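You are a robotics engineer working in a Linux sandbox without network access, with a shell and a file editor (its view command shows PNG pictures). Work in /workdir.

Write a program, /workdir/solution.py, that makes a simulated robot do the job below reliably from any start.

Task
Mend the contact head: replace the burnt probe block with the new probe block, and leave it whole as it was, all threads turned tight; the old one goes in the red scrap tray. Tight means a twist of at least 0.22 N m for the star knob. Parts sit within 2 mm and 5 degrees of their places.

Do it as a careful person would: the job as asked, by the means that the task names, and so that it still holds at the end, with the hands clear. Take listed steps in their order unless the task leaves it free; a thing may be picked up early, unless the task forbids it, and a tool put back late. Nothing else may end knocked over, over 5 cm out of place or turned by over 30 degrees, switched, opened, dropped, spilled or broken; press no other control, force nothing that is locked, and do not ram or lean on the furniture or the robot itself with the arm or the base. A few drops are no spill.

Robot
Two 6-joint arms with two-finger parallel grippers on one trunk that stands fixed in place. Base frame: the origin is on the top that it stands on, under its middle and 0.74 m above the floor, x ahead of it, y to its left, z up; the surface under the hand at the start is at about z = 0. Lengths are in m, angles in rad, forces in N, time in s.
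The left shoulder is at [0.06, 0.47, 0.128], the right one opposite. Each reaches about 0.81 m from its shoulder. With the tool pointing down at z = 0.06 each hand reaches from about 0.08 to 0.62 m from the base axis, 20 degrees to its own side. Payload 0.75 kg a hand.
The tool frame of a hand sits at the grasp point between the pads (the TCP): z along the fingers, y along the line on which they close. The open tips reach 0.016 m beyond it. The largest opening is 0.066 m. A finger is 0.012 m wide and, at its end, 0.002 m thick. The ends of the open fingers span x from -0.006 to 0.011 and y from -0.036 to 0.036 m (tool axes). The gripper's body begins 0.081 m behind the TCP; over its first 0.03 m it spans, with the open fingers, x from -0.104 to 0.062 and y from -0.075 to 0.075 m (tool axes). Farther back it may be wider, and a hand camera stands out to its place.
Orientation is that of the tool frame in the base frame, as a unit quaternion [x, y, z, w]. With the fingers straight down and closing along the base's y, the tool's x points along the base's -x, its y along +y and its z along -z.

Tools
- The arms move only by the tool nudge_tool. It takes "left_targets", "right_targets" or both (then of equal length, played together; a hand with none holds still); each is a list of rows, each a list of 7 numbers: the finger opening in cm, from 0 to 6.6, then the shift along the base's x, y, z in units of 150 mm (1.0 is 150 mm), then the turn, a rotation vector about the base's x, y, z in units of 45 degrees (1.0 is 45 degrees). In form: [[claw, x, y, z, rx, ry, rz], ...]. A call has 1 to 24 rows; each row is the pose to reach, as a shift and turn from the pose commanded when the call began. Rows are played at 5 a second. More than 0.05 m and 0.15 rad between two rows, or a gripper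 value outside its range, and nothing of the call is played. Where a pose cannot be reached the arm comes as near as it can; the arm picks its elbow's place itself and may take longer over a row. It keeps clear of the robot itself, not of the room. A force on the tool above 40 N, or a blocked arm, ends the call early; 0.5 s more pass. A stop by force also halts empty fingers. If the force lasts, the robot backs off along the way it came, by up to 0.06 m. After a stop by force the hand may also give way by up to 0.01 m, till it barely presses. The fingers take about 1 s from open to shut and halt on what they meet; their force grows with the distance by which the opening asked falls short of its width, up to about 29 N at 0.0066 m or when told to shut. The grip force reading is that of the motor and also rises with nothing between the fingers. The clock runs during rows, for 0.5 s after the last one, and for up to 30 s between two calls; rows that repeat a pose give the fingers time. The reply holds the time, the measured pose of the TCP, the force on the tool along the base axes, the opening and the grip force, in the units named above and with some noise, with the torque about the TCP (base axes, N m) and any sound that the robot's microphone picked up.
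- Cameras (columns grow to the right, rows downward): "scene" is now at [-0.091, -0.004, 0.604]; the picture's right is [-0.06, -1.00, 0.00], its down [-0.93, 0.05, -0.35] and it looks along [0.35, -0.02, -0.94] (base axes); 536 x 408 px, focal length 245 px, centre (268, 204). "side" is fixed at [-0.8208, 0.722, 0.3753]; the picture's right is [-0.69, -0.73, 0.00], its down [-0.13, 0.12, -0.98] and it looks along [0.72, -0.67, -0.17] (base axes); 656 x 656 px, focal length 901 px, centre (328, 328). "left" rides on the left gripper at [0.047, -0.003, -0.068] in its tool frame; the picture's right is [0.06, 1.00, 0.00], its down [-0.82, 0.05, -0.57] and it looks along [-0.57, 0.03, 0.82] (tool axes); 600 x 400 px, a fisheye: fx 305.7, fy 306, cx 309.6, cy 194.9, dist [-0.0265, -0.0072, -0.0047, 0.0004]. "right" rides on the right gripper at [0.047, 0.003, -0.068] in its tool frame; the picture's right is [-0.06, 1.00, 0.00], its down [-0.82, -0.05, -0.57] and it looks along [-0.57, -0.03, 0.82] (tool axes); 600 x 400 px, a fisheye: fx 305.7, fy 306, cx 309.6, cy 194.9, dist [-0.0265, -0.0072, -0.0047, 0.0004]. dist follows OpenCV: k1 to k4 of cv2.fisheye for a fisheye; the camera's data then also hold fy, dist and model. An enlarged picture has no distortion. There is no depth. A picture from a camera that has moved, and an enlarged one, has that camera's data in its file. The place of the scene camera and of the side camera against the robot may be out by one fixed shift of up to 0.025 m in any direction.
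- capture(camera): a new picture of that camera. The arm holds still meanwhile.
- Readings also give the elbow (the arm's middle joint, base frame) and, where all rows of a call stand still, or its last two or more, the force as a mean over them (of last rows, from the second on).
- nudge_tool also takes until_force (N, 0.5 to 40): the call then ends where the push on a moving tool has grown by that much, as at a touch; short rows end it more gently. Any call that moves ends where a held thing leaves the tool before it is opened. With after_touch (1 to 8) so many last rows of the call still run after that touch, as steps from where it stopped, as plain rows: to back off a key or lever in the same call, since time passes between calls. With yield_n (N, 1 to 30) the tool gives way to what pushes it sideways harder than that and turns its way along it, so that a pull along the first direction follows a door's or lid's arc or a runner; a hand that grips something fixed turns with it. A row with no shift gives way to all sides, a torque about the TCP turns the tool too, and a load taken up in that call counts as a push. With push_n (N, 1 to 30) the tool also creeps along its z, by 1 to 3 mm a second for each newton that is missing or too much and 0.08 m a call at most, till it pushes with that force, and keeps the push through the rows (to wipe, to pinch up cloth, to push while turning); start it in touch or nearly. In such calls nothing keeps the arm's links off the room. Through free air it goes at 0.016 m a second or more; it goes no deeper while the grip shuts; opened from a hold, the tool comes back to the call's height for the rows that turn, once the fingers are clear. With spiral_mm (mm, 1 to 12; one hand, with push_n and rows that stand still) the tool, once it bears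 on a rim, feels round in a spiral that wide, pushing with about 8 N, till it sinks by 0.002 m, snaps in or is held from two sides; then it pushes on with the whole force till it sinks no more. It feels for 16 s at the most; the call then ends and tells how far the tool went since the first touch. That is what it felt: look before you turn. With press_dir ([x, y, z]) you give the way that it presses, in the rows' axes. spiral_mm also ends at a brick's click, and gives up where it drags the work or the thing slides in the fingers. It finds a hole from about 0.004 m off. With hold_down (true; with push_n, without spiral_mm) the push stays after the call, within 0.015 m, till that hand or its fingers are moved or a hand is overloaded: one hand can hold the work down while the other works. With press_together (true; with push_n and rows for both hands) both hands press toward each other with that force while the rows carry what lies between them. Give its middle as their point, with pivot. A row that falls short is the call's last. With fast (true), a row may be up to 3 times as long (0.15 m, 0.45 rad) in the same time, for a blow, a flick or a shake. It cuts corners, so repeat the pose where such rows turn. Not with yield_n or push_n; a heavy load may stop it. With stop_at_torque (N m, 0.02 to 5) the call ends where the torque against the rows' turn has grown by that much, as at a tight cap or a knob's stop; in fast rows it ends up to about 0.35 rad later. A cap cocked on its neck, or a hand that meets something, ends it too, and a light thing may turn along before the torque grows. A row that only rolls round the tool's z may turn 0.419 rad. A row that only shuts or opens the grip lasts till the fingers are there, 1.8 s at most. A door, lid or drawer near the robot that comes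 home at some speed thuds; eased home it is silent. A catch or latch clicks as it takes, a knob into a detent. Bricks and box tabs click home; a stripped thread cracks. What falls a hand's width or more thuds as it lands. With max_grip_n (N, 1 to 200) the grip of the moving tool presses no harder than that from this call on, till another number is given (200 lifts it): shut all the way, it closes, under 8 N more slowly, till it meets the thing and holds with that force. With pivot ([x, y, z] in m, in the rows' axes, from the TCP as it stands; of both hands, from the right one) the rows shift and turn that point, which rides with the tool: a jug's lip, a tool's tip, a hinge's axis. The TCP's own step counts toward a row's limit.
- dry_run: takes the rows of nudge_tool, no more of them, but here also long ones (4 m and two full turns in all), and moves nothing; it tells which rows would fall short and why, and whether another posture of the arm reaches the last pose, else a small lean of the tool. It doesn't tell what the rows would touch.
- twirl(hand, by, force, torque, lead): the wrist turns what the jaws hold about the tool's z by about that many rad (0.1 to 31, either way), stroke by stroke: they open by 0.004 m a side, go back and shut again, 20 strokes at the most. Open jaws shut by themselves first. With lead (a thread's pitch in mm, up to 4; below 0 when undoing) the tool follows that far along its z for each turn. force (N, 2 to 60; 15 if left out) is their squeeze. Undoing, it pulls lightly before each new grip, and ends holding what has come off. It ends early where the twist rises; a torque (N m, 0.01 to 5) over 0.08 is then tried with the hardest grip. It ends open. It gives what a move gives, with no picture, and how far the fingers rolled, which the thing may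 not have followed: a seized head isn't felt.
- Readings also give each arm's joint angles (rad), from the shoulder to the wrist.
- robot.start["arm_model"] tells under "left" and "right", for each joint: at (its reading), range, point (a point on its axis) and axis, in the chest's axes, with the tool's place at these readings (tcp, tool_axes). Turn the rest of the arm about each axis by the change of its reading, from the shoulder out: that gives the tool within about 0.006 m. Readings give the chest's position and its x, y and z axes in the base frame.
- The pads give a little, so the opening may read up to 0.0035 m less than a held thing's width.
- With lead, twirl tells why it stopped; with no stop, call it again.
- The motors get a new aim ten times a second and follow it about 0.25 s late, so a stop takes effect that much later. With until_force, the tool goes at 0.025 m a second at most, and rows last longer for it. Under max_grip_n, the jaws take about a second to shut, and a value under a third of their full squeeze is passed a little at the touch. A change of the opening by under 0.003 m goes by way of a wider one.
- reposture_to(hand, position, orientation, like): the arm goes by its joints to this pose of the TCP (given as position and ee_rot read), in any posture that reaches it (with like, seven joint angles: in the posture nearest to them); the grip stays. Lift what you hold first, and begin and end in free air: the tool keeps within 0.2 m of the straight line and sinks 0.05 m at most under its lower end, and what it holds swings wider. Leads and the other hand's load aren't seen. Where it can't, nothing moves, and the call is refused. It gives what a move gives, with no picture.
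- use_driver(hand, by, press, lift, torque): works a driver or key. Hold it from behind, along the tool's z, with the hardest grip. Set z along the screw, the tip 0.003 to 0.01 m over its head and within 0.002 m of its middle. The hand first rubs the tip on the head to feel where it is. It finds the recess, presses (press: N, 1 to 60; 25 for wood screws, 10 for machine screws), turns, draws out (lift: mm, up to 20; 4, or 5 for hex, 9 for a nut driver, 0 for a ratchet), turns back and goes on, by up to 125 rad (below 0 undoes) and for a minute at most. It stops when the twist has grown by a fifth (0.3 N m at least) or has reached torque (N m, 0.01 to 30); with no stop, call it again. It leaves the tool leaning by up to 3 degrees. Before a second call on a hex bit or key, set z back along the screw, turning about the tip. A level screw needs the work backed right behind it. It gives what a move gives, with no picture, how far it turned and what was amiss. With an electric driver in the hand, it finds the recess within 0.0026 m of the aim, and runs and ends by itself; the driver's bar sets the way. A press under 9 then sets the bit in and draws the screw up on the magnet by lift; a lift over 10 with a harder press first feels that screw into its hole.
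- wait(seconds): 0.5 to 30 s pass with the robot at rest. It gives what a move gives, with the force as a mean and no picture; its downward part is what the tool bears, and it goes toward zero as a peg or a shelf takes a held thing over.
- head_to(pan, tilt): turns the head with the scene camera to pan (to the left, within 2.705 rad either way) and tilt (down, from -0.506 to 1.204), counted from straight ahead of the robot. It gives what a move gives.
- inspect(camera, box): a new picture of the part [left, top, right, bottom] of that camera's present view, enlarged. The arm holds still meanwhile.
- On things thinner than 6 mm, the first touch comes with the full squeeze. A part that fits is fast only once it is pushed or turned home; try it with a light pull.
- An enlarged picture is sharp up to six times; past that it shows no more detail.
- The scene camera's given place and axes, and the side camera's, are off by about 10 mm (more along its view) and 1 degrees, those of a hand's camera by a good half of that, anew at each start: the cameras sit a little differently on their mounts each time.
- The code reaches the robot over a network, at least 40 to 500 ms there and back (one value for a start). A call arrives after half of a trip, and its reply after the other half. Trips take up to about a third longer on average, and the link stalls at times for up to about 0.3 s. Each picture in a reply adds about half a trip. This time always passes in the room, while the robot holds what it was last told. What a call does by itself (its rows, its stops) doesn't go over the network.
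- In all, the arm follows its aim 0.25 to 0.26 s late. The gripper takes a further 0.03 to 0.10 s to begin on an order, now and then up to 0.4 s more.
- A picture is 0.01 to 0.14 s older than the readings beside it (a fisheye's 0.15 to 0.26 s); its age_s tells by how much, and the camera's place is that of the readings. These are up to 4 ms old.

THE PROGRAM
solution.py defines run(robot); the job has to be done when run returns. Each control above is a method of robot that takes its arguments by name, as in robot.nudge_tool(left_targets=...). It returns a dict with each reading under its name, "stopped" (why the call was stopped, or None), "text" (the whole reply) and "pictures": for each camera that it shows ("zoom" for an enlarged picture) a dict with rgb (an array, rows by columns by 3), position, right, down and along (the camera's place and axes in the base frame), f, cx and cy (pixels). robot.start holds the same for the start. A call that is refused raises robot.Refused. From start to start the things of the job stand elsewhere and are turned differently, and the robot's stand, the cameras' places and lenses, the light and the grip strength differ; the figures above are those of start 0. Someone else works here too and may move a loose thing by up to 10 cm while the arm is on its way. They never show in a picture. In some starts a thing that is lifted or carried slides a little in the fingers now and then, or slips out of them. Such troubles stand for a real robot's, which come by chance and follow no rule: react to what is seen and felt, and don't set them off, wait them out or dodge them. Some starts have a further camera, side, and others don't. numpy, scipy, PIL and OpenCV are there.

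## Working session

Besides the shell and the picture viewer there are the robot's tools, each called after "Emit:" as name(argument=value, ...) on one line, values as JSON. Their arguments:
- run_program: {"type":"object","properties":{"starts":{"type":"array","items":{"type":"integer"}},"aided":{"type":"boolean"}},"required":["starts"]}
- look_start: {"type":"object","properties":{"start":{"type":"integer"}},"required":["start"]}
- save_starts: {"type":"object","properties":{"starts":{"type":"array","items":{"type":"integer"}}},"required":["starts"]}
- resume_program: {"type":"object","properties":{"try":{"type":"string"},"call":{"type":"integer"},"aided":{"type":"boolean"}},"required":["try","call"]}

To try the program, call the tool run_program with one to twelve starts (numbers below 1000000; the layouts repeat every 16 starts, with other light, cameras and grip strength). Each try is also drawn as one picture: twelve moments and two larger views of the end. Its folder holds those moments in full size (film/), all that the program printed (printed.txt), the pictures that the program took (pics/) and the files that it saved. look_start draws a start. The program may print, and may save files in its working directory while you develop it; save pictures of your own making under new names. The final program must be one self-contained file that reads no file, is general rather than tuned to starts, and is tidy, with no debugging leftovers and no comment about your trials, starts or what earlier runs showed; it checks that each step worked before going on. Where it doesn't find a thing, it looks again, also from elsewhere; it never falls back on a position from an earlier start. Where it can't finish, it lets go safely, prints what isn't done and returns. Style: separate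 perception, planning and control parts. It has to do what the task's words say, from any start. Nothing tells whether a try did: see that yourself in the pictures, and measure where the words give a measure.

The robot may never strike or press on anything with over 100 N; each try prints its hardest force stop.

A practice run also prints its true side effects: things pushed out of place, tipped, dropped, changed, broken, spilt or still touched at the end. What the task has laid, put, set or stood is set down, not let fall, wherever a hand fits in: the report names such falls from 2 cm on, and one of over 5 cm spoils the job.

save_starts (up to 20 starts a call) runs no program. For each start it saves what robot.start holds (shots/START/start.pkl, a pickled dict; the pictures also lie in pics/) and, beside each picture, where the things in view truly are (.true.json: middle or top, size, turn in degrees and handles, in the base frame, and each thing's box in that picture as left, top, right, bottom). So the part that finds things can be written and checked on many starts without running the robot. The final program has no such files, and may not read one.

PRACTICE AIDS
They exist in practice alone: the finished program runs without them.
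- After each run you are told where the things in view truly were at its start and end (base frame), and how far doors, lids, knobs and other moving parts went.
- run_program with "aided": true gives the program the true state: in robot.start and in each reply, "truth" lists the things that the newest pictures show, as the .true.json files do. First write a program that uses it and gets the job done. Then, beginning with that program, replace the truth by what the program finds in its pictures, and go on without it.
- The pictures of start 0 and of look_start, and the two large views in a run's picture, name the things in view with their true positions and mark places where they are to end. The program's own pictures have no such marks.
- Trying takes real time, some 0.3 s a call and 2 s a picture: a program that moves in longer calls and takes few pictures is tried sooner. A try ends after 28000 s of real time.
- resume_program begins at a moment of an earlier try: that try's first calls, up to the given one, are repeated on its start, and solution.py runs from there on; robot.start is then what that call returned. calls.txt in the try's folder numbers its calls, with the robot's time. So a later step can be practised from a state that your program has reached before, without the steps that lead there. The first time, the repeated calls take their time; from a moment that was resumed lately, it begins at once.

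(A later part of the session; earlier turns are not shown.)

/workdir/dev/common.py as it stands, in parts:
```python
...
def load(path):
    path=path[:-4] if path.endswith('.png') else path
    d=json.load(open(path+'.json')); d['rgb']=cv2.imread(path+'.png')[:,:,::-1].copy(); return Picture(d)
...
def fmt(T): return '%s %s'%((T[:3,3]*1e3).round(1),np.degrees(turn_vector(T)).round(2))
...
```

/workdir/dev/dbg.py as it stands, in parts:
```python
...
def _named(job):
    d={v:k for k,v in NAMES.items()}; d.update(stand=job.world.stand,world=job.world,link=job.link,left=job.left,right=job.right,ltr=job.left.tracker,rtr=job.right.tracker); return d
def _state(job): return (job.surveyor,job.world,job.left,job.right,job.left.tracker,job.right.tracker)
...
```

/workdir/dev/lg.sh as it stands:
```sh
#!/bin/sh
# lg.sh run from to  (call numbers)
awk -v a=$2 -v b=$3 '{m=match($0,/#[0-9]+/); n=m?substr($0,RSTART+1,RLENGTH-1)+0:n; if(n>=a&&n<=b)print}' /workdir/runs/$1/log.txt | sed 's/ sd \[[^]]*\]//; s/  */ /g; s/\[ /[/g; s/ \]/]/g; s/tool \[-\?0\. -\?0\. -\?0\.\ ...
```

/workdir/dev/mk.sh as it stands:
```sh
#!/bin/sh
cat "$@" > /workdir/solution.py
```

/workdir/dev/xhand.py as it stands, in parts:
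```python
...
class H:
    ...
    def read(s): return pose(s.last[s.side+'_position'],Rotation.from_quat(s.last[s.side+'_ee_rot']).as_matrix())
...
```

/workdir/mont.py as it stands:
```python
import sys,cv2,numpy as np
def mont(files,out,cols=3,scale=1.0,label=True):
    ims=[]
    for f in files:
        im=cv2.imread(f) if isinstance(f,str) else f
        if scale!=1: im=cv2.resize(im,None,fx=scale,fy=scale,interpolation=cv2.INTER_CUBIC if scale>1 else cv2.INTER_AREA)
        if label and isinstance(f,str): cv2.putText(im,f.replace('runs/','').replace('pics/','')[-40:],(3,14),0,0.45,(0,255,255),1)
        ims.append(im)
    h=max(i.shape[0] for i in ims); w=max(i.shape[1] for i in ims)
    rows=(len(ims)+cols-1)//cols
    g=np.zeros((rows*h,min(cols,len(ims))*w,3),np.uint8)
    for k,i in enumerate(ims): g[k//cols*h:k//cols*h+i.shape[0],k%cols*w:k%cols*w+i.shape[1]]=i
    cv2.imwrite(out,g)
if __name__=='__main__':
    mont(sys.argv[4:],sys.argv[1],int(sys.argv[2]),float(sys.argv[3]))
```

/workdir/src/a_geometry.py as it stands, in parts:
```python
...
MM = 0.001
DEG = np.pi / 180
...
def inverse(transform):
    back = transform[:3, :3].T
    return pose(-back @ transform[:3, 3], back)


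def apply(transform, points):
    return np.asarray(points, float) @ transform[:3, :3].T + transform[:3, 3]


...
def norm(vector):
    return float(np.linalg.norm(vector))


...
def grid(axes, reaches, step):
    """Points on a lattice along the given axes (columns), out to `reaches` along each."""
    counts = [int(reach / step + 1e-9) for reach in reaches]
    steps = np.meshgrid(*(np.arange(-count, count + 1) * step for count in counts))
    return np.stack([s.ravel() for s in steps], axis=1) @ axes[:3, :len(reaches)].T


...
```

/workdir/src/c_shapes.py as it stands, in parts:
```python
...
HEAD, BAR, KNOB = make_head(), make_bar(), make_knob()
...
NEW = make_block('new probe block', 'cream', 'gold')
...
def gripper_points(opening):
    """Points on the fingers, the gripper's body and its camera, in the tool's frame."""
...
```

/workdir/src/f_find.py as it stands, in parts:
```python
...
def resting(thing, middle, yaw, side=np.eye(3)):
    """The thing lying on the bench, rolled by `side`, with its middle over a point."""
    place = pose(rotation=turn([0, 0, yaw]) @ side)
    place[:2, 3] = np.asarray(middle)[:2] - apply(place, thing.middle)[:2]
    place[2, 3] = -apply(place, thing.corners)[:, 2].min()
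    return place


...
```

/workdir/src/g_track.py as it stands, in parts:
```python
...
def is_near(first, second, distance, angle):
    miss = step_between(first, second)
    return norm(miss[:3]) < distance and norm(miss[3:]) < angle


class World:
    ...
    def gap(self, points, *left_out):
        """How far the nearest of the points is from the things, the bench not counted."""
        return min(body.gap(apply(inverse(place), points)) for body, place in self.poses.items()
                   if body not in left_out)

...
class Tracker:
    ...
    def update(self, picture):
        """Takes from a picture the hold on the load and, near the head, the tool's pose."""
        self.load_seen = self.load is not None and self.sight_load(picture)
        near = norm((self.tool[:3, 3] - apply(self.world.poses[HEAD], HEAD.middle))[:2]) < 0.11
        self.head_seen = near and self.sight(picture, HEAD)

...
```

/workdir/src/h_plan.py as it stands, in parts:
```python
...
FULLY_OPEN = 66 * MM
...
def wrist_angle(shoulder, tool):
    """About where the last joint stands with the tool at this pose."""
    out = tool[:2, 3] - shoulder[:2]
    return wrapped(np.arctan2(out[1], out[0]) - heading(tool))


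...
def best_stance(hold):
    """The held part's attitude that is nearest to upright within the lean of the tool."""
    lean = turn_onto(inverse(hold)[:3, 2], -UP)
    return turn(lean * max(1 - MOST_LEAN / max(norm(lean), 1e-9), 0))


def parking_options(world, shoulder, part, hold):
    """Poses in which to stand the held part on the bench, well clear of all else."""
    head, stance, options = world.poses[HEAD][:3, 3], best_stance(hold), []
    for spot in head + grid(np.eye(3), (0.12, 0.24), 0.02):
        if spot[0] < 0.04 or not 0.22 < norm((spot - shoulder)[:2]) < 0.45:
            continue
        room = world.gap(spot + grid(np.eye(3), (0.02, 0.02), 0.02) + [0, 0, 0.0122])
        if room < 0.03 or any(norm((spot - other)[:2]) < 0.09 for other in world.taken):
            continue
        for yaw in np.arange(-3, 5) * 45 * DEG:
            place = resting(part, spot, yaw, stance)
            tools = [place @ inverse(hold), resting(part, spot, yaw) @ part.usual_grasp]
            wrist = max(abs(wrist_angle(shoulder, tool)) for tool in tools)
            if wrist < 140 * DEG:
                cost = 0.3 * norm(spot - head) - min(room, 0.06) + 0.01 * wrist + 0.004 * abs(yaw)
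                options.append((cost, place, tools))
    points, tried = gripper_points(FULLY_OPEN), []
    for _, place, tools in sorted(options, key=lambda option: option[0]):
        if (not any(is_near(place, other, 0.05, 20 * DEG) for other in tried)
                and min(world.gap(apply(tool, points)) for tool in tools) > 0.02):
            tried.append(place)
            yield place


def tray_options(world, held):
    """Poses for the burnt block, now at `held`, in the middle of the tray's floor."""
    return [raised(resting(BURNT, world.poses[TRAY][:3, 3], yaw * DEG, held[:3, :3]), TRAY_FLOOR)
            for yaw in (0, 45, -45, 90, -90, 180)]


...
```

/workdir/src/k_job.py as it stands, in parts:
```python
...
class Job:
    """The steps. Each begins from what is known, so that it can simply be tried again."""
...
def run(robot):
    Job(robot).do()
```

```bash
cd /workdir; grep -n "SNAP\|TROUBLE" runs/017_start11/log.txt | head -20; dev/lg.sh 017_start11 215 300 | cut -c1-190 | head -90
```

```text
1:#0 SNAP step 0
11:#17 SNAP step 1
96:#188 SNAP step 2
120:#233 SNAP step 3
150:#288 SNAP step 4
158:#297 TROUBLE the new probe block is not where it was
159:#299 SNAP step 4
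175:#325 TROUBLE no place was found for the new probe block
176:#327 SNAP step 4
179:#327 TROUBLE no place was found for the new probe block
180:#329 SNAP step 4
183:#329 TROUBLE no place was found for the new probe block
184:#331 SNAP step 4
187:#331 TROUBLE no place was found for the new probe block
188:#333 SNAP step 4
191:#333 TROUBLE no place was found for the new probe block
192:#333 SNAP step 4
195:#333 TROUBLE no place was found for the new probe block
196:#333 SNAP step 4
199:#333 TROUBLE no place was found for the new probe block
#216 travel [64.4 -138.7 58.4] [-0.2 0.2 43.7] F[0. -0.3 0.2] w25.5 g33 | load [64.1 -138.9 -7.3] [-0. -0.2 -45.7] true [192. -215. 45.] y-45 t1
 #217 load True 0.96 192 change [0. -0. -0.] [-0. -0.1 -0.1]
#217 >> set_down t=316 real=235
#221 advance=0 [61.7 -137. 26.8] [0.2 0.5 44.8] F[-0.3 1.1 0.] w25.5 g33 | load [61.4 -137.2 -38.9] [-0. 0.1 -44.6] true [189. -213. 13.] y-44 t0
#226 advance=1 [62.9 -138.1 19.4] [0.1 0.1 44.2] F[-0.4 -3.1 10.] w25.5 g33 | load [62.7 -138.3 -46.3] [0.1 -0.2 -45.2] true [190. -214. 6.] y-45 t0
#226 >> release t=325 real=244
#232 withdraw [63.5 -137.2 53.3] [0.3 0.1 44.4] F[-0.3 -0.7 -1.8] w47.2 g0 true [190. -214. 6.] y-45 t0
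 #233 sight bar True 0.97 192 tool [0.2 -0.3 -0.9] [-0.5 0.3 0.] at [62.2 -137.6 0.] [0. 0. -45.] true [190. -214. 6.] y-45 t0
#233 SNAP step 3
#233 >> scrap_burnt_block t=332 real=250
#236 travel [113.2 -322.2 285.1] [0.6 -0.4 0.] F[1. 0.3 0.3] w47.2 g0 true [190. -214. 6.] y-45 t0
#236 >> get_bearings t=337 real=253
#240 travel [16.4 72.4 169.9] [0.5 -0.1 -89.8] F[0. 3.5 -0.7] w66.2 g0 true [190. -214. 6.] y-45 t0
 calib True [-5.7 -3.7 10.4] [0.2 0.2 0.4]
 #242 sight head True 0.99 556 tool [2.3 1.2 -2.] [2. -1.6 -2.5] 
#242 >> pick burnt probe block t=344 real=260
#246 travel [0.8 47.1 118.4] [-0.7 -0.7 -90.9] F[0.1 -0.2 1.] w66.2 g0 true [130. -22. 51.] y0 t0
 #247 sight head True 0.99 450 tool [0.1 -0.1 -0.8] [-0.1 -0.1 -0.2] 
 #247 sight burnt True 0.83 138  at [0.1 52. 34.1] [-0. 0. 0.] true [130. -22. 51.] y0 t0
 #250 sight head True 0.99 450 tool [0.2 0.3 0.3] [0. 0.1 -0.2] 
 #250 sight burnt True 0.88 144  at [0.1 51.8 34.] [-0. 0. -0.] true [130. -22. 51.] y0 t0
#254 advance=0 [-0.3 49.1 63.3] [-0.1 -0.2 -90.] F[0.4 0.5 0.2] w66.2 g0 true [130. -22. 51.] y0 t0
 #255 sight head True 1.00 385 tool [-0.2 0.3 -0.2] [0. -0. -0.1] 
 #255 sight burnt True 0.89 151  at [-0. 51.8 34.] [0. 0. -0.] true [130. -22. 51.] y0 t0
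#256 shut_on [-0.4 50.5 60.9] [0.4 0.2 -90.2] F[-0.1 1.8 2.6] w39.4 g33 true [130. -22. 51.] y0 t0
#262 draw_up=1 [0.1 50.7 80.8] [0.5 0.3 -89.9] F[0.6 -0.6 -3.1] w39.4 g33 | load [0.5 0.1 19.9] [0.2 0. 0.2] true [130. -22. 71.] y0 t0
 #263 load True 0.92 175 change [-0.5 -0. -0.4] [0.1 0.2 0.]
 #263 sight head True 0.99 355 tool [0. -0.6 1.2] [-0.1 0. 0.] 
#263 >> put_in_tray t=364 real=280
#269 travel [-1.3 274.6 77.1] [0.3 0.4 -89.9] F[0.4 0. 0.9] w39.4 g33 | load [-1.5 223.9 15.8] [0.2 0.4 0.3] true [130. 203. 67.] y0 t1
 #270 load True 0.94 185 change [0. 0. -0.] [-0.2 -0. -0.1]
 #270 sight tray True 1.00 78 tool [1.6 1.1 1.2] [0.1 0.3 -0.] at [-4.7 274.4 0.] [-0. 0. 0.4] true [125. 200. 18.] y0 t0
#271 >> set_down t=372 real=289
#276 advance=0 [-4.8 273.2 39.1] [0.3 0.6 -89.8] F[-0.7 -0.2 0.9] w39.4 g33 | load [-5. 222.6 -22.2] [0.1 0.5 0.3] true [125. 200. 28.] y0 t1
#281 advance=1 [-4.5 272.5 32.] [0.4 0.1 -89.7] F[0.2 2.3 12.7] w39.4 g33 | load [-4.5 221.7 -29.3] [-0.2 0.1 0.4] true [125. 200. 21.] y0 t0
#281 >> release t=382 real=299
#287 withdraw [-5.8 273.7 64.6] [0.2 0.2 -89.9] F[-0.8 -1. -2.2] w61.6 g0 true [125. 199. 21.] y0 t0
 #288 sight burnt True 0.99 185 tool [0.1 0. 0.] [0. -0. 0.] at [-4.6 273.5 4.4] [-0.4 0.1 0.4] true [125. 199. 21.] y0 t0
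#288 SNAP step 4
#288 >> put_on new probe block t=388 real=304
#291 travel [113.7 474. 284.4] [-0.4 -0.6 0.5] F[1.4 -0.2 0.9] w61.6 g0 true [20. -306. 17.] y60 t0
#291 >> pick new probe block t=393 real=307
 #292 cannot reach [14.5 -308.1 29.] [0. 0. 151.1] right hand would fall short: row 24 (row 24: the arm would meet the robot's body; short by
#296 travel [-119.3 -230.5 86.] [-16.8 3.7 149.6] F[-0.7 -0.1 0.2] w64.3 g0 true [80. -314. 17.] y59 t0
 #297 sight new False 0.56 171  at [-109.7 -234.9 -0.] [-0. 0. 61.1] true [88. -315. 17.] y60 t0
 #297 recognise new probe block 0.93 257 mid [88. -321. 16.] y60 t1 true [88. -315. 17.] y60 t0
#297 TROUBLE the new probe block is not where it was
#299 SNAP step 4
#299 >> put_on new probe block t=408 real=321
#299 >> pick new probe block t=408 real=321
 #300 cannot reach [83.8 -319. 29.] [0. 0. 150.2] right hand would fall short: row 9, 10, 11 (row 9: the arm would meet the robot's body; sh
```

View /workdir/runs/017_start11/film.png

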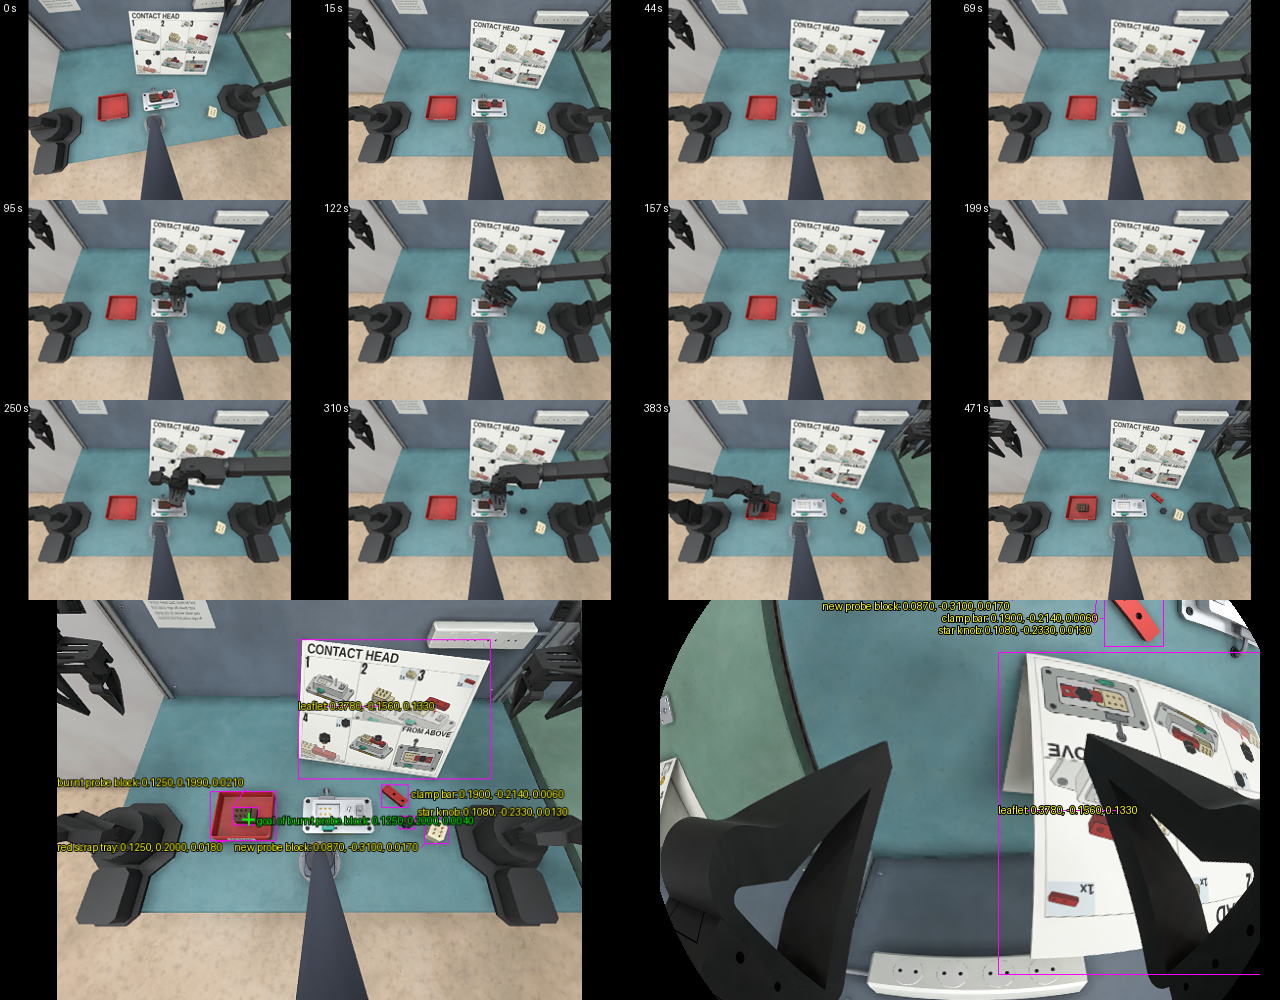

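```bash
cd /workdir; dev/lg.sh 017_start11 299 361 | cut -c1-220 | head -60; for s in 1 2 3 4 5; do echo == $s; grep "TROUBLE\|STOP\|TEXT\|cannot\|recognise\|False" runs/017_start$s/log.txt | cut -c1-200; done
```

```text
#299 SNAP step 4
#299 >> put_on new probe block t=408 real=321
#299 >> pick new probe block t=408 real=321
 #300 cannot reach [83.8 -319. 29.] [0. 0. 150.2] right hand would fall short: row 9, 10, 11 (row 9: the arm would meet the robot's body; sh
 #301 cannot reach [82.2 -318.1 28.] [-15.7 4.2 149.5] right hand would fall short: row 10, 11 (row 10: the arm would meet the robot's body; shor
 #302 cannot reach [85.4 -320. 29.6] [15.7 -4.2 149.5] right hand would fall short: row 11, 12, 13 (row 11: the arm would meet the robot's body; 
 #303 cannot reach [90.7 -323. 29.] [0. 0. -29.8] right hand would fall short: row 23, 24 (row 23: the arm would meet the robot's body; shor
#308 travel [-38.8 -242.5 80.7] [0.2 -0.1 60.] F[-0.7 0.5 1.3] w64.3 g0 true [88. -315. 17.] y60 t0
 #309 sight new True 0.94 345 tool [1.4 -1.4 -0.5] [-0.1 0.2 -0.] at [-42.6 -243.7 -0.] [-0. 0. 60.4] true [88. -315. 17.] y60 t0
 #312 sight new True 0.95 362 tool [-0.2 -0.1 -0.1] [0.2 0.1 -0.] at [-42.2 -243.6 -0.] [-0. 0. 60.4] true [88. -315. 17.] y60 t0
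#317 advance=0 [-40.2 -239.5 19.3] [0.1 0.1 60.2] F[-0.6 0.6 1.7] w64.3 g0 true [88. -315. 17.] y60 t0
 #318 sight new True 0.82 311 tool [-0.3 0. -0.2] [0.4 -0.1 0.] at [-41.2 -244. -0.] [-0. 0. 60.2] true [88. -315. 17.] y60 t0
#320 shut_on [-39.5 -241.1 18.4] [-0.2 -0.2 60.5] F[-0.9 -0.1 2.] w58.8 g33 true [88. -316. 17.] y60 t0
#324 draw_up=1 [-39.5 -240.6 37.4] [-0.3 0.2 60.7] F[0.1 0.2 -1.8] w58.8 g33 | load [-41.3 -295.6 -15.] [-0.1 0.4 60.5] true [89. -316. 36.] y60 t1
 #325 load True 0.86 326 change [-0.5 -0.2 -0.1] [-0.1 0.4 0.2]
#325 >> stand_aside t=430 real=341
#325 TROUBLE no place was found for the new probe block
#327 SNAP step 4
#327 >> put_on new probe block t=433 real=344
#327 >> stand_aside t=433 real=344
#327 TROUBLE no place was found for the new probe block
#329 SNAP step 4
#329 >> put_on new probe block t=436 real=345
#329 >> stand_aside t=436 real=345
#329 TROUBLE no place was found for the new probe block
#331 SNAP step 4
#331 >> put_on new probe block t=438 real=348
#331 >> stand_aside t=438 real=348
#331 TROUBLE no place was found for the new probe block
#333 SNAP step 4
#333 >> put_on new probe block t=441 real=350
#333 >> stand_aside t=441 real=350
#333 TROUBLE no place was found for the new probe block
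#333 SNAP step 4
#333 >> put_on new probe block t=441 real=350
#333 >> stand_aside t=441 real=350
#333 TROUBLE no place was found for the new probe block
#333 SNAP step 4
#333 >> put_on new probe block t=441 real=351
#333 >> stand_aside t=441 real=351
#333 TROUBLE no place was found for the new probe block
#333 >> clear_away t=441 real=351
#333 >> stand_aside t=441 real=351
#333 TROUBLE no place was found for the new probe block
#333 >> stand_aside t=441 real=351
#333 TROUBLE no place was found for the new probe block
#333 >> set_down t=441 real=351
#347 advance=0 [-38.5 -238. 26.1] [-0.5 0.2 60.5] F[0.2 0. 0.4] w58.8 g33 | load [-40.4 -293.5 -26.4] [-0.6 0.7 60.4] true [89. -313. 22.] y60 t0
#351 advance=1 [-39.5 -236. 20.6] [-0.2 -0.1 60.9] F[-0.3 -0.3 9.6] w58.8 g33 | load [-41.3 -291.4 -31.9] [-0.3 0.4 60.8] true [88. -311. 17.] y60 t0
#351 >> release t=459 real=368
#357 withdraw [-39.8 -236.9 54.1] [0. -0.2 61.] F[0.3 0.5 -1.2] w65.9 g0 true [87. -310. 17.] y60 t0
 #358 sight new True 0.95 354 tool [0.3 -0.2 0.5] [-0.2 0.1 -0.] at [-42.4 -238.6 -0.] [-0. 0. 61.2] true [87. -310. 17.] y60 t0
#361 travel [111.8 -322. 281.1] [0.1 0.2 -0.2] F[-0.8 0. -1.2] w65.9 g0 true [87. -310. 17.] y60 t0
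== 1
   #6 recognise leaflet 1.00 180 mid [395.  61. 148.] y-5 t1 true [406.  54. 133.] y-4 t0
   #7 recognise contact head 0.93 965 mid [130. -41.  47.] y0 t0 true None
   #9 recognise scrap tray 1.00 207 mid [112. 213.   9.] y0 t0 true [125. 200.  18.] y0 t0
   #11 recognise new probe block 0.92 357 mid [ 102. -338.   11.] y-138 t1 true [ 116. -343.   17.] y-137 t0
   #304 cannot reach [ 119.7 -351.4   29. ] [  0.    0.  -48.6] right hand would fall short: row 12, 13, 14, 15 (row 12: the arm would meet the robot's bo
   #305 cannot reach [ 120.9 -352.7   28. ] [  5.1  11.3 -48.4] right hand would fall short: row 13, 14, 15, 16, 17 (row 13: the arm would meet the robot'
   #306 cannot reach [ 118.4 -349.9   29.6] [ -5.1 -11.3 -48.4] right hand would fall short: row 14, 15, 16, 17 (row 14: the arm would meet the robot's bo
   #307 cannot reach [ 114.4 -345.4   29. ] [  0.    0.  131.4] right hand would fall short: row 21, 22, 23, 24 (row 21: the arm would meet the robot's bo
   #308 cannot reach [ 113.2 -344.    28. ] [-13.8   6.2 130.8] right hand would fall short: row 22, 23, 24 (row 22: the arm would meet the robot's body; 
   #309 cannot reach [ 115.7 -346.8   29.6] [ 13.8  -6.2 130.8] right hand would fall short: row 21, 22, 23, 24 (row 21: the arm would meet the robot's bo
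   #310 cannot reach [ 119.4 -345.    18.5] [ 0.   0.  41.4] right hand would fall short: row 13, 14, 15 (row 13: the arm would meet the robot's body; 
   #311 cannot reach [ 112.2 -342.9   26.6] [-27.4  12.4 129.1] right hand would fall short: row 22, 23, 24 (row 22: the arm would meet the robot's body; 
   #312 cannot reach [ 117.1 -348.4   29.8] [ 27.4 -12.4 129.1] right hand would fall short: row 21, 22, 23, 24 (row 21: the arm would meet the robot's bo
   #313 cannot reach [ 120.7 -343.8   17.5] [-4.3 11.5 41.3] right hand would fall short: row 16 (row 16: the arm would meet the robot's body; short by
   #314 cannot reach [ 121.9 -353.8   26.6] [ 10.2  22.5 -47.8] right hand would fall short: row 14, 15, 16, 17, 18 (row 14: the arm would meet the robot'
   #315 cannot reach [ 117.1 -348.4   29.8] [-10.2 -22.5 -47.8] right hand would fall short: row 15, 16, 17 (row 15: the arm would meet the robot's body; 
   #316 cannot reach [ 113.4 -350.3   18.5] [  -0.    -0.  -138.6] right hand would fall short: row 22, 23, 24 (row 22: the arm would meet the robot's body; 
   #317 cannot reach [ 111.4 -342.    24.9] [-41.   18.5 126.2] right hand would fall short: row 23, 24 (row 23: the arm would meet the robot's body; shor
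== 2
   #6 recognise leaflet 1.00 180 mid [458.  38. 147.] y4 t1 true None
   #7 recognise contact head 0.95 945 mid [199. -52.  46.] y0 t0 true None
   #9 recognise scrap tray 1.00 208 mid [186. 201.  10.] y0 t0 true [175. 200.  18.] y0 t0
   #11 recognise new probe block 0.99 363 mid [ 275. -112.   12.] y123 t0 true [ 269. -108.   17.] y124 t0
== 3
   #6 recognise leaflet 1.00 180 mid [370.   2. 138.] y5 t2 true None
   #7 recognise contact head 0.93 941 mid [165.   5.  37.] y0 t0 true None
   #9 recognise scrap tray 1.00 208 mid [145. 258.  10.] y0 t0 true [125. 250.  18.] y0 t0
   #11 recognise new probe block 0.98 370 mid [  89. -127.   14.] y-80 t0 true [  68. -131.   17.] y-81 t0
== 4
   #6 recognise leaflet 0.96 172 mid [506. -25. 141.] y-5 t1 true None
   #7 recognise contact head 0.95 915 mid [199.  -4.  42.] y0 t0 true None
   #9 recognise scrap tray 1.00 208 mid [182. 249.   9.] y0 t0 true [175. 250.  18.] y0 t0
   #11 recognise new probe block 0.95 372 mid [ 159. -130.   12.] y-95 t0 true [ 154. -125.   17.] y-94 t0
== 5
   #6 recognise leaflet 1.00 180 mid [466. -21. 141.] y-4 t1 true None
   #7 recognise contact head 0.94 923 mid [187. -50.  41.] y0 t0 true None
   #9 recognise scrap tray 1.00 207 mid [171. 203.  11.] y0 t0 true [175. 200.  18.] y0 t0
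   #11 recognise new probe block 0.99 364 mid [ 155. -258.   13.] y84 t0 true [ 163. -257.   17.] y85 t0
```

```bash
cd /workdir; cat > dev/offl.py <<'EOF'
# offline job from a snapshot: job=offline(run,call)
import os
exec(open('/workdir/dev/common.py').read())
_fmt=fmt
_cwd=os.getcwd(); os.chdir('/tmp'); exec(open('/workdir/dev/dbg.py').read()); os.chdir(_cwd); fmt=_fmt
class Fake:
    class Refused(Exception): pass
def offline(run,n):
    r=Fake(); r.start=pickle.load(open('/workdir/shots/%d/start.pkl'%(int(run.split('start')[1])%16),'rb'))
    job=Job(r); blob=[s for s in pickle.load(open(f'/workdir/runs/{run}/snaps.pkl','rb')) if s[0]==n][0][2]
    d=_named(job)
    class U(pickle.Unpickler):
        def persistent_load(s,k): return d[k]
        def find_class(s,m,nm): return globals()[nm] if nm in ('Grasp',) else super().find_class(m,nm)
    for o,st in zip(_state(job),U(_io.BytesIO(blob)).load()): o.__dict__.update(st)
    return job
EOF
python3 - <<'EOF'
import re
p='/workdir/src/h_plan.py'; s=open(p).read()
a=s.index('def parking_options'); b=s.index('def tray_options')
s=s[:a]+'''def parking_options(world, shoulder, part, hold):
    """Poses in which to stand the held part on the bench; near ones with room come first."""
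    head, stance, options = world.poses[HEAD][:3, 3], best_stance(hold), []
    for spot in head + grid(np.eye(3), (0.2, 0.36), 0.015):
        if spot[0] < 0.03 or not 0.21 < norm((spot - shoulder)[:2]) < 0.5:
            continue
        room = world.gap([spot + [0, 0, 0.0122]]) - part.radius
        if room < 0.01 or any(norm((spot - other)[:2]) < 0.08 for other in world.taken):
            continue
        for yaw in np.arange(-3, 5) * 45 * DEG:
            place = resting(part, spot, yaw, stance)
            tools = [place @ inverse(hold), resting(part, spot, yaw) @ part.usual_grasp]
            wrist = max(abs(wrist_angle(shoulder, tool)) for tool in tools)
            if wrist < 140 * DEG:
                cost = 0.3 * norm(spot - head) - 1.5 * min(room, 0.045)
                options.append((cost + 0.01 * wrist + 0.004 * abs(yaw), place, tools))
    points, tried = gripper_points(FULLY_OPEN), []
    options.sort(key=lambda option: option[0])
    for clearance, (_, place, tools) in product((22 * MM, 14 * MM), options):
        if (not any(is_near(place, other, 0.04, 20 * DEG) for other in tried)
                and min(world.gap(apply(tool, points)) for tool in tools) > clearance):
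            tried.append(place)
            yield place


'''+s[b:]
open(p,'w').write(s)
EOF
cat > /tmp/t.py <<'EOF'
exec(open('/workdir/dev/offl.py').read())
job=offline('017_start11',327); w=job.world; h=job.right
for b,T in w.poses.items(): print(b.name,fmt(T))
t=time.time()
for p in islice(parking_options(w,h.shoulder,NEW,h.tracker.hold),14): print(fmt(p), round(w.gap(apply(p,NEW.surface))*1e3), '%.1f'%(time.time()-t))
job=offline('017_start11',17); w=job.world; h=job.right
for part in (KNOB,BAR):
    del w.poses[part]
    t=time.time(); L=list(islice(parking_options(w,h.shoulder,part,inverse(part.usual_grasp)),5))
    for p in L: print(part.name,fmt(p), round(w.gap(apply(p,part.surface))*1e3), '%.1f'%(time.time()-t))
    w.poses[part]=L[0]
EOF
python3 /tmp/t.py
```

```text
robot [0. 0. 0.] [0. 0. 0.]
leaflet [ 280.9 -143.3    7.7] [ 0.4   2.21 -8.77]
contact head [128.6 -75.6   0. ] [-0.   -0.   -0.01]
scrap tray [123.8 198.8   0. ] [0.   0.   0.43]
star knob [ 107.2 -234.9    0. ] [0.   0.   0.25]
clamp bar [ 190.8 -213.2    0. ] [  0.     0.   -45.03]
burnt probe block [124.  197.9   4.4] [-0.4   0.13  0.39]
[  38.6 -180.7   -0. ] [ 0.  0. 45.] 33 0.7
[  38.6 -180.7   -0. ] [0. 0. 0.] 22 0.7
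[  38.7 -180.6   -0. ] [ 0.  0. 90.] 22 0.7
[  38.5 -195.7   -0. ] [  0.   0. -45.] 32 0.8
[  38.6 -240.7   -0. ] [ 0.  0. 45.] 18 0.8
[  38.5 -180.5   -0. ] [  -0.   -0. -135.] 33 0.8
[  38.6 -195.5   -0. ] [  0.   0. 135.] 32 0.8
[ 188.6 -300.7   -0. ] [ 0.  0. 45.] 18 0.9
[  38.5 -240.5   -0. ] [  -0.   -0. -135.] 23 0.9
[ 188.7 -300.6   -0. ] [ 0.  0. 90.] 32 1.0
[ 203.6 -300.5   -0. ] [  0.   0. 180.] 24 1.1
star knob [  53.6 -210.6   -0. ] [0. 0. 0.] 53 0.5
star knob [ 113.6 -210.6   -0. ] [0. 0. 0.] 46 0.5
star knob [ 158.6 -210.6   -0. ] [0. 0. 0.] 46 0.5
star knob [  83.6 -240.6   -0. ] [0. 0. 0.] 56 0.5
star knob [ 143.6 -210.6   -0. ] [  0.   0. -45.] 47 0.5
clamp bar [ 158.6 -237.6   -0. ] [0. 0. 0.] 57 0.3
clamp bar [ 160.7 -238.5   -0. ] [  0.   0. -45.] 61 0.3
clamp bar [ 156.4 -238.5   -0. ] [ 0.  0. 45.] 56 0.3
clamp bar [ 161.6 -240.6   -0. ] [  0.   0. -90.] 52 0.3
clamp bar [ 173.6 -282.6   -0. ] [0. 0. 0.] 66 0.3
```

```bash
cd /workdir; dev/mk.sh src/*.py dev/dbg.py
```

```text
(no output)
```

Emit:
run_program(starts=[0,6,7,8,9,10,11,12,13,14,15,27], aided=true)

```text
start 0: the program ran to its end; ended at 824 s after 643 calls; force stops 0; side effects: none; picture: runs/018_start0/film.png
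truly, at the start (base frame, m): new probe block middle [0.031, -0.282, 0.017], turned -54.0 degrees; clamp bar middle [0.18, -0.077, 0.054], turned -90.0 degrees; star knob middle [0.18, -0.074, 0.073], turned -90.0 degrees; burnt probe block middle [0.18, -0.022, 0.051], turned -90.0 degrees; scrap tray top [0.175, 0.2, 0.004], turned -90.0 degrees; leaflet middle [0.424, -0.088, 0.133], turned -80.0 degrees; red scrap tray middle [0.175, 0.2, 0.018], turned -90.0 degrees
truly, at the end (base frame, m): new probe block middle [0.18, -0.022, 0.051], turned -90.0 degrees; clamp bar middle [0.18, -0.077, 0.054], turned -90.0 degrees; star knob middle [0.18, -0.074, 0.072], turned 92.0 degrees; burnt probe block middle [0.175, 0.2, 0.021], turned -89.0 degrees; scrap tray top [0.175, 0.2, 0.004], turned -90.0 degrees; red scrap tray middle [0.175, 0.2, 0.018], turned -90.0 degrees; leaflet middle [0.424, -0.088, 0.133], turned -80.0 degrees
the star knob is tight at about 0.38 N m
the contact head is mended

start 6: the program ran to its end; ended at 817 s after 686 calls; force stops 0; side effects: none; picture: runs/018_start6/film.png
truly, at the start (base frame, m): new probe block middle [0.304, -0.006, 0.017], turned -11.0 degrees; clamp bar middle [0.18, -0.077, 0.054], turned -90.0 degrees; star knob middle [0.18, -0.074, 0.073], turned -90.0 degrees; burnt probe block middle [0.18, -0.022, 0.051], turned -90.0 degrees; scrap tray top [0.175, 0.2, 0.004], turned -90.0 degrees; leaflet middle [0.484, -0.122, 0.133], turned -87.0 degrees; red scrap tray middle [0.175, 0.2, 0.018], turned -90.0 degrees
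truly, at the end (base frame, m): new probe block middle [0.18, -0.022, 0.051], turned -90.0 degrees; clamp bar middle [0.18, -0.077, 0.054], turned -90.0 degrees; star knob middle [0.18, -0.074, 0.072], turned -152.0 degrees; burnt probe block middle [0.174, 0.201, 0.021], turned -89.0 degrees; scrap tray top [0.175, 0.2, 0.004], turned -90.0 degrees; red scrap tray middle [0.175, 0.2, 0.018], turned -90.0 degrees; leaflet middle [0.484, -0.122, 0.133], turned -87.0 degrees
the star knob is not where it was
the star knob is not where it was
the star knob is tight at about 0.50 N m
the contact head is mended

start 7: the program ran to its end; ended at 711 s after 621 calls; force stops 0; side effects: none; picture: runs/018_start7/film.png
truly, at the start (base frame, m): new probe block middle [0.055, -0.232, 0.017], turned -66.0 degrees; clamp bar middle [0.18, -0.077, 0.054], turned -90.0 degrees; star knob middle [0.18, -0.074, 0.073], turned -90.0 degrees; burnt probe block middle [0.18, -0.022, 0.051], turned -90.0 degrees; scrap tray top [0.175, 0.2, 0.004], turned -90.0 degrees; leaflet middle [0.449, -0.127, 0.133], turned -77.0 degrees; red scrap tray middle [0.175, 0.2, 0.018], turned -90.0 degrees
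truly, at the end (base frame, m): new probe block middle [0.18, -0.022, 0.051], turned -90.0 degrees; clamp bar middle [0.18, -0.077, 0.054], turned -90.0 degrees; star knob middle [0.18, -0.074, 0.072], turned 110.0 degrees; burnt probe block middle [0.175, 0.2, 0.021], turned -90.0 degrees; scrap tray top [0.175, 0.2, 0.004], turned -90.0 degrees; red scrap tray middle [0.175, 0.2, 0.018], turned -90.0 degrees; leaflet middle [0.449, -0.127, 0.133], turned -77.0 degrees
the star knob is tight at about 0.47 N m
the contact head is mended

start 8: the program ran to its end; ended at 804 s after 662 calls; force stops 0; side effects: none; picture: runs/018_start8/film.png
truly, at the start (base frame, m): new probe block middle [0.103, -0.296, 0.017], turned -143.0 degrees; clamp bar middle [0.18, -0.077, 0.054], turned -90.0 degrees; star knob middle [0.18, -0.074, 0.073], turned -90.0 degrees; burnt probe block middle [0.18, -0.022, 0.051], turned -90.0 degrees; scrap tray top [0.175, 0.2, 0.004], turned -90.0 degrees; leaflet middle [0.475, -0.081, 0.133], turned -83.0 degrees; red scrap tray middle [0.175, 0.2, 0.018], turned -90.0 degrees
truly, at the end (base frame, m): new probe block middle [0.18, -0.022, 0.051], turned -90.0 degrees; clamp bar middle [0.18, -0.077, 0.054], turned -89.0 degrees; star knob middle [0.18, -0.074, 0.072], turned -125.0 degrees; burnt probe block middle [0.176, 0.2, 0.021], turned -89.0 degrees; scrap tray top [0.175, 0.2, 0.004], turned -90.0 degrees; red scrap tray middle [0.175, 0.2, 0.018], turned -90.0 degrees; leaflet middle [0.475, -0.081, 0.133], turned -83.0 degrees
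the new probe block is not where it was
the star knob is tight at about 0.38 N m
the contact head is mended

start 9: the program ran to its end; ended at 768 s after 634 calls; force stops 0; side effects: none; picture: runs/018_start9/film.png
truly, at the start (base frame, m): new probe block middle [0.066, -0.182, 0.017], turned 173.0 degrees; clamp bar middle [0.18, -0.077, 0.054], turned -90.0 degrees; star knob middle [0.18, -0.074, 0.073], turned -90.0 degrees; burnt probe block middle [0.18, -0.022, 0.051], turned -90.0 degrees; scrap tray top [0.175, 0.2, 0.004], turned -90.0 degrees; leaflet middle [0.424, -0.177, 0.133], turned -96.0 degrees; red scrap tray middle [0.175, 0.2, 0.018], turned -90.0 degrees
truly, at the end (base frame, m): new probe block middle [0.18, -0.022, 0.051], turned -90.0 degrees; clamp bar middle [0.18, -0.077, 0.054], turned -90.0 degrees; star knob middle [0.18, -0.074, 0.072], turned 113.0 degrees; burnt probe block middle [0.175, 0.199, 0.021], turned -90.0 degrees; scrap tray top [0.175, 0.2, 0.004], turned -90.0 degrees; red scrap tray middle [0.175, 0.2, 0.018], turned -90.0 degrees; leaflet middle [0.424, -0.177, 0.133], turned -96.0 degrees
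the star knob is tight at about 0.48 N m
the contact head is mended

start 10: the program ran to its end; ended at 732 s after 689 calls; force stops 0; side effects: none; picture: runs/018_start10/film.png
truly, at the start (base frame, m): new probe block middle [0.25, -0.272, 0.017], turned 161.0 degrees; clamp bar middle [0.18, -0.077, 0.054], turned -90.0 degrees; star knob middle [0.18, -0.074, 0.073], turned -90.0 degrees; burnt probe block middle [0.18, -0.022, 0.051], turned -90.0 degrees; scrap tray top [0.175, 0.2, 0.004], turned -90.0 degrees; leaflet middle [0.416, 0.048, 0.133], turned -88.0 degrees; red scrap tray middle [0.175, 0.2, 0.018], turned -90.0 degrees
truly, at the end (base frame, m): new probe block middle [0.18, -0.022, 0.051], turned -90.0 degrees; clamp bar middle [0.18, -0.077, 0.054], turned -90.0 degrees; star knob middle [0.18, -0.074, 0.072], turned 113.0 degrees; burnt probe block middle [0.174, 0.198, 0.021], turned -90.0 degrees; scrap tray top [0.175, 0.2, 0.004], turned -90.0 degrees; red scrap tray middle [0.175, 0.2, 0.018], turned -90.0 degrees; leaflet middle [0.416, 0.048, 0.133], turned -88.0 degrees
the new probe block slipped out of the fingers
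the star knob is tight at about 0.43 N m
the contact head is mended

start 11: the program ran to its end; ended at 902 s after 548 calls; force stops 0; side effects: ch knob on the floor; picture: runs/018_start11/film.png
truly, at the start (base frame, m): new probe block middle [0.02, -0.306, 0.017], turned -29.0 degrees; clamp bar middle [0.13, -0.077, 0.054], turned -90.0 degrees; star knob middle [0.13, -0.074, 0.073], turned -90.0 degrees; burnt probe block middle [0.13, -0.022, 0.051], turned -90.0 degrees; scrap tray top [0.125, 0.2, 0.004], turned -90.0 degrees; leaflet middle [0.378, -0.156, 0.133], turned -99.0 degrees
truly, at the end (base frame, m): new probe block middle [0.13, -0.022, 0.051], turned -90.0 degrees; clamp bar middle [0.13, -0.077, 0.054], turned -90.0 degrees; star knob middle [-0.011, -0.247, -0.727], turned -9.0 degrees; burnt probe block middle [0.125, 0.199, 0.021], turned -91.0 degrees; scrap tray top [0.125, 0.2, 0.004], turned -90.0 degrees; leaflet middle [0.378, -0.156, 0.133], turned -99.0 degrees; red scrap tray middle [0.125, 0.2, 0.018], turned -90.0 degrees
the star knob slipped out of the fingers
the star knob is not where it was
the star knob is not where it was
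no way was found to grip the star knob
no way was found to grip the star knob
no way was found to grip the star knob
the star knob is not where it was
the star knob is not where it was
not done: screw on the star knob; check the head

start 12: the program ran to its end; ended at 690 s after 635 calls; force stops 0; side effects: none; picture: runs/018_start12/film.png
truly, at the start (base frame, m): new probe block middle [0.092, -0.225, 0.017], turned -25.0 degrees; clamp bar middle [0.18, -0.077, 0.054], turned -90.0 degrees; star knob middle [0.18, -0.074, 0.073], turned -90.0 degrees; burnt probe block middle [0.18, -0.022, 0.051], turned -90.0 degrees; scrap tray top [0.175, 0.2, 0.004], turned -90.0 degrees; leaflet middle [0.487, -0.089, 0.133], turned -84.0 degrees; red scrap tray middle [0.175, 0.2, 0.018], turned -90.0 degrees
truly, at the end (base frame, m): new probe block middle [0.18, -0.022, 0.051], turned -90.0 degrees; clamp bar middle [0.18, -0.077, 0.054], turned -90.0 degrees; star knob middle [0.18, -0.074, 0.072], turned 114.0 degrees; burnt probe block middle [0.177, 0.199, 0.021], turned -89.0 degrees; scrap tray top [0.175, 0.2, 0.004], turned -90.0 degrees; red scrap tray middle [0.175, 0.2, 0.018], turned -90.0 degrees; leaflet middle [0.487, -0.089, 0.133], turned -84.0 degrees
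the star knob is tight at about 0.45 N m
the contact head is mended

start 13: the program ran to its end; ended at 853 s after 669 calls; force stops 0; side effects: none; picture: runs/018_start13/film.png
truly, at the start (base frame, m): new probe block middle [0.173, -0.227, 0.017], turned -75.0 degrees; clamp bar middle [0.13, -0.027, 0.054], turned -90.0 degrees; star knob middle [0.13, -0.024, 0.073], turned -90.0 degrees; burnt probe block middle [0.13, 0.028, 0.051], turned -90.0 degrees; scrap tray top [0.125, 0.25, 0.004], turned -90.0 degrees; leaflet middle [0.359, -0.019, 0.133], turned -97.0 degrees; red scrap tray middle [0.125, 0.25, 0.018], turned -90.0 degrees
truly, at the end (base frame, m): new probe block middle [0.13, 0.028, 0.051], turned -90.0 degrees; clamp bar middle [0.13, -0.027, 0.054], turned -90.0 degrees; star knob middle [0.13, -0.024, 0.072], turned 112.0 degrees; burnt probe block middle [0.125, 0.251, 0.021], turned -91.0 degrees; scrap tray top [0.125, 0.25, 0.004], turned -90.0 degrees; red scrap tray middle [0.125, 0.25, 0.018], turned -90.0 degrees; leaflet middle [0.359, -0.019, 0.133], turned -97.0 degrees
the star knob is tight at about 0.43 N m
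the contact head is mended

start 14: the program ran to its end; ended at 705 s after 622 calls; force stops 0; side effects: none; picture: runs/018_start14/film.png
truly, at the start (base frame, m): new probe block middle [0.117, -0.279, 0.017], turned 177.0 degrees; clamp bar middle [0.18, -0.077, 0.054], turned -90.0 degrees; star knob middle [0.18, -0.074, 0.073], turned -90.0 degrees; burnt probe block middle [0.18, -0.022, 0.051], turned -90.0 degrees; scrap tray top [0.175, 0.2, 0.004], turned -90.0 degrees; leaflet middle [0.424, -0.048, 0.133], turned -108.0 degrees; red scrap tray middle [0.175, 0.2, 0.018], turned -90.0 degrees
truly, at the end (base frame, m): new probe block middle [0.18, -0.022, 0.051], turned -90.0 degrees; clamp bar middle [0.18, -0.077, 0.054], turned -90.0 degrees; star knob middle [0.18, -0.074, 0.072], turned 107.0 degrees; burnt probe block middle [0.176, 0.196, 0.021], turned -89.0 degrees; scrap tray top [0.175, 0.2, 0.004], turned -90.0 degrees; red scrap tray middle [0.175, 0.2, 0.018], turned -90.0 degrees; leaflet middle [0.424, -0.048, 0.133], turned -108.0 degrees
the star knob is tight at about 0.50 N m
the contact head is mended

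start 15: the program ran to its end; ended at 715 s after 611 calls; force stops 0; side effects: none; picture: runs/018_start15/film.png
truly, at the start (base frame, m): new probe block middle [0.171, -0.224, 0.017], turned -88.0 degrees; clamp bar middle [0.13, -0.077, 0.054], turned -90.0 degrees; star knob middle [0.13, -0.074, 0.073], turned -90.0 degrees; burnt probe block middle [0.13, -0.022, 0.051], turned -90.0 degrees; scrap tray top [0.125, 0.2, 0.004], turned -90.0 degrees; leaflet middle [0.365, 0.068, 0.133], turned -98.0 degrees; red scrap tray middle [0.125, 0.2, 0.018], turned -90.0 degrees
truly, at the end (base frame, m): new probe block middle [0.13, -0.022, 0.051], turned -90.0 degrees; clamp bar middle [0.13, -0.077, 0.054], turned -90.0 degrees; star knob middle [0.13, -0.074, 0.072], turned 116.0 degrees; burnt probe block middle [0.126, 0.199, 0.021], turned -89.0 degrees; scrap tray top [0.125, 0.2, 0.004], turned -90.0 degrees; red scrap tray middle [0.125, 0.2, 0.018], turned -90.0 degrees; leaflet middle [0.365, 0.07, 0.133], turned -98.0 degrees
the star knob is tight at about 0.38 N m
the contact head is mended

start 27: the program ran to its end; ended at 694 s after 650 calls; force stops 0; side effects: none; picture: runs/018_start27/film.png
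truly, at the start (base frame, m): new probe block middle [0.02, -0.306, 0.017], turned -29.0 degrees; clamp bar middle [0.13, -0.077, 0.054], turned -90.0 degrees; star knob middle [0.13, -0.074, 0.073], turned -90.0 degrees; burnt probe block middle [0.13, -0.022, 0.051], turned -90.0 degrees; scrap tray top [0.125, 0.2, 0.004], turned -90.0 degrees; leaflet middle [0.378, -0.157, 0.133], turned -99.0 degrees; red scrap tray middle [0.125, 0.2, 0.018], turned -90.0 degrees
truly, at the end (base frame, m): new probe block middle [0.13, -0.022, 0.051], turned -90.0 degrees; clamp bar middle [0.13, -0.077, 0.054], turned -90.0 degrees; star knob middle [0.13, -0.074, 0.072], turned 109.0 degrees; burnt probe block middle [0.129, 0.206, 0.021], turned -91.0 degrees; scrap tray top [0.125, 0.2, 0.004], turned -90.0 degrees; leaflet middle [0.378, -0.157, 0.133], turned -99.0 degrees; red scrap tray middle [0.125, 0.2, 0.018], turned -90.0 degrees
the star knob is tight at about 0.47 N m
the contact head is mended
```

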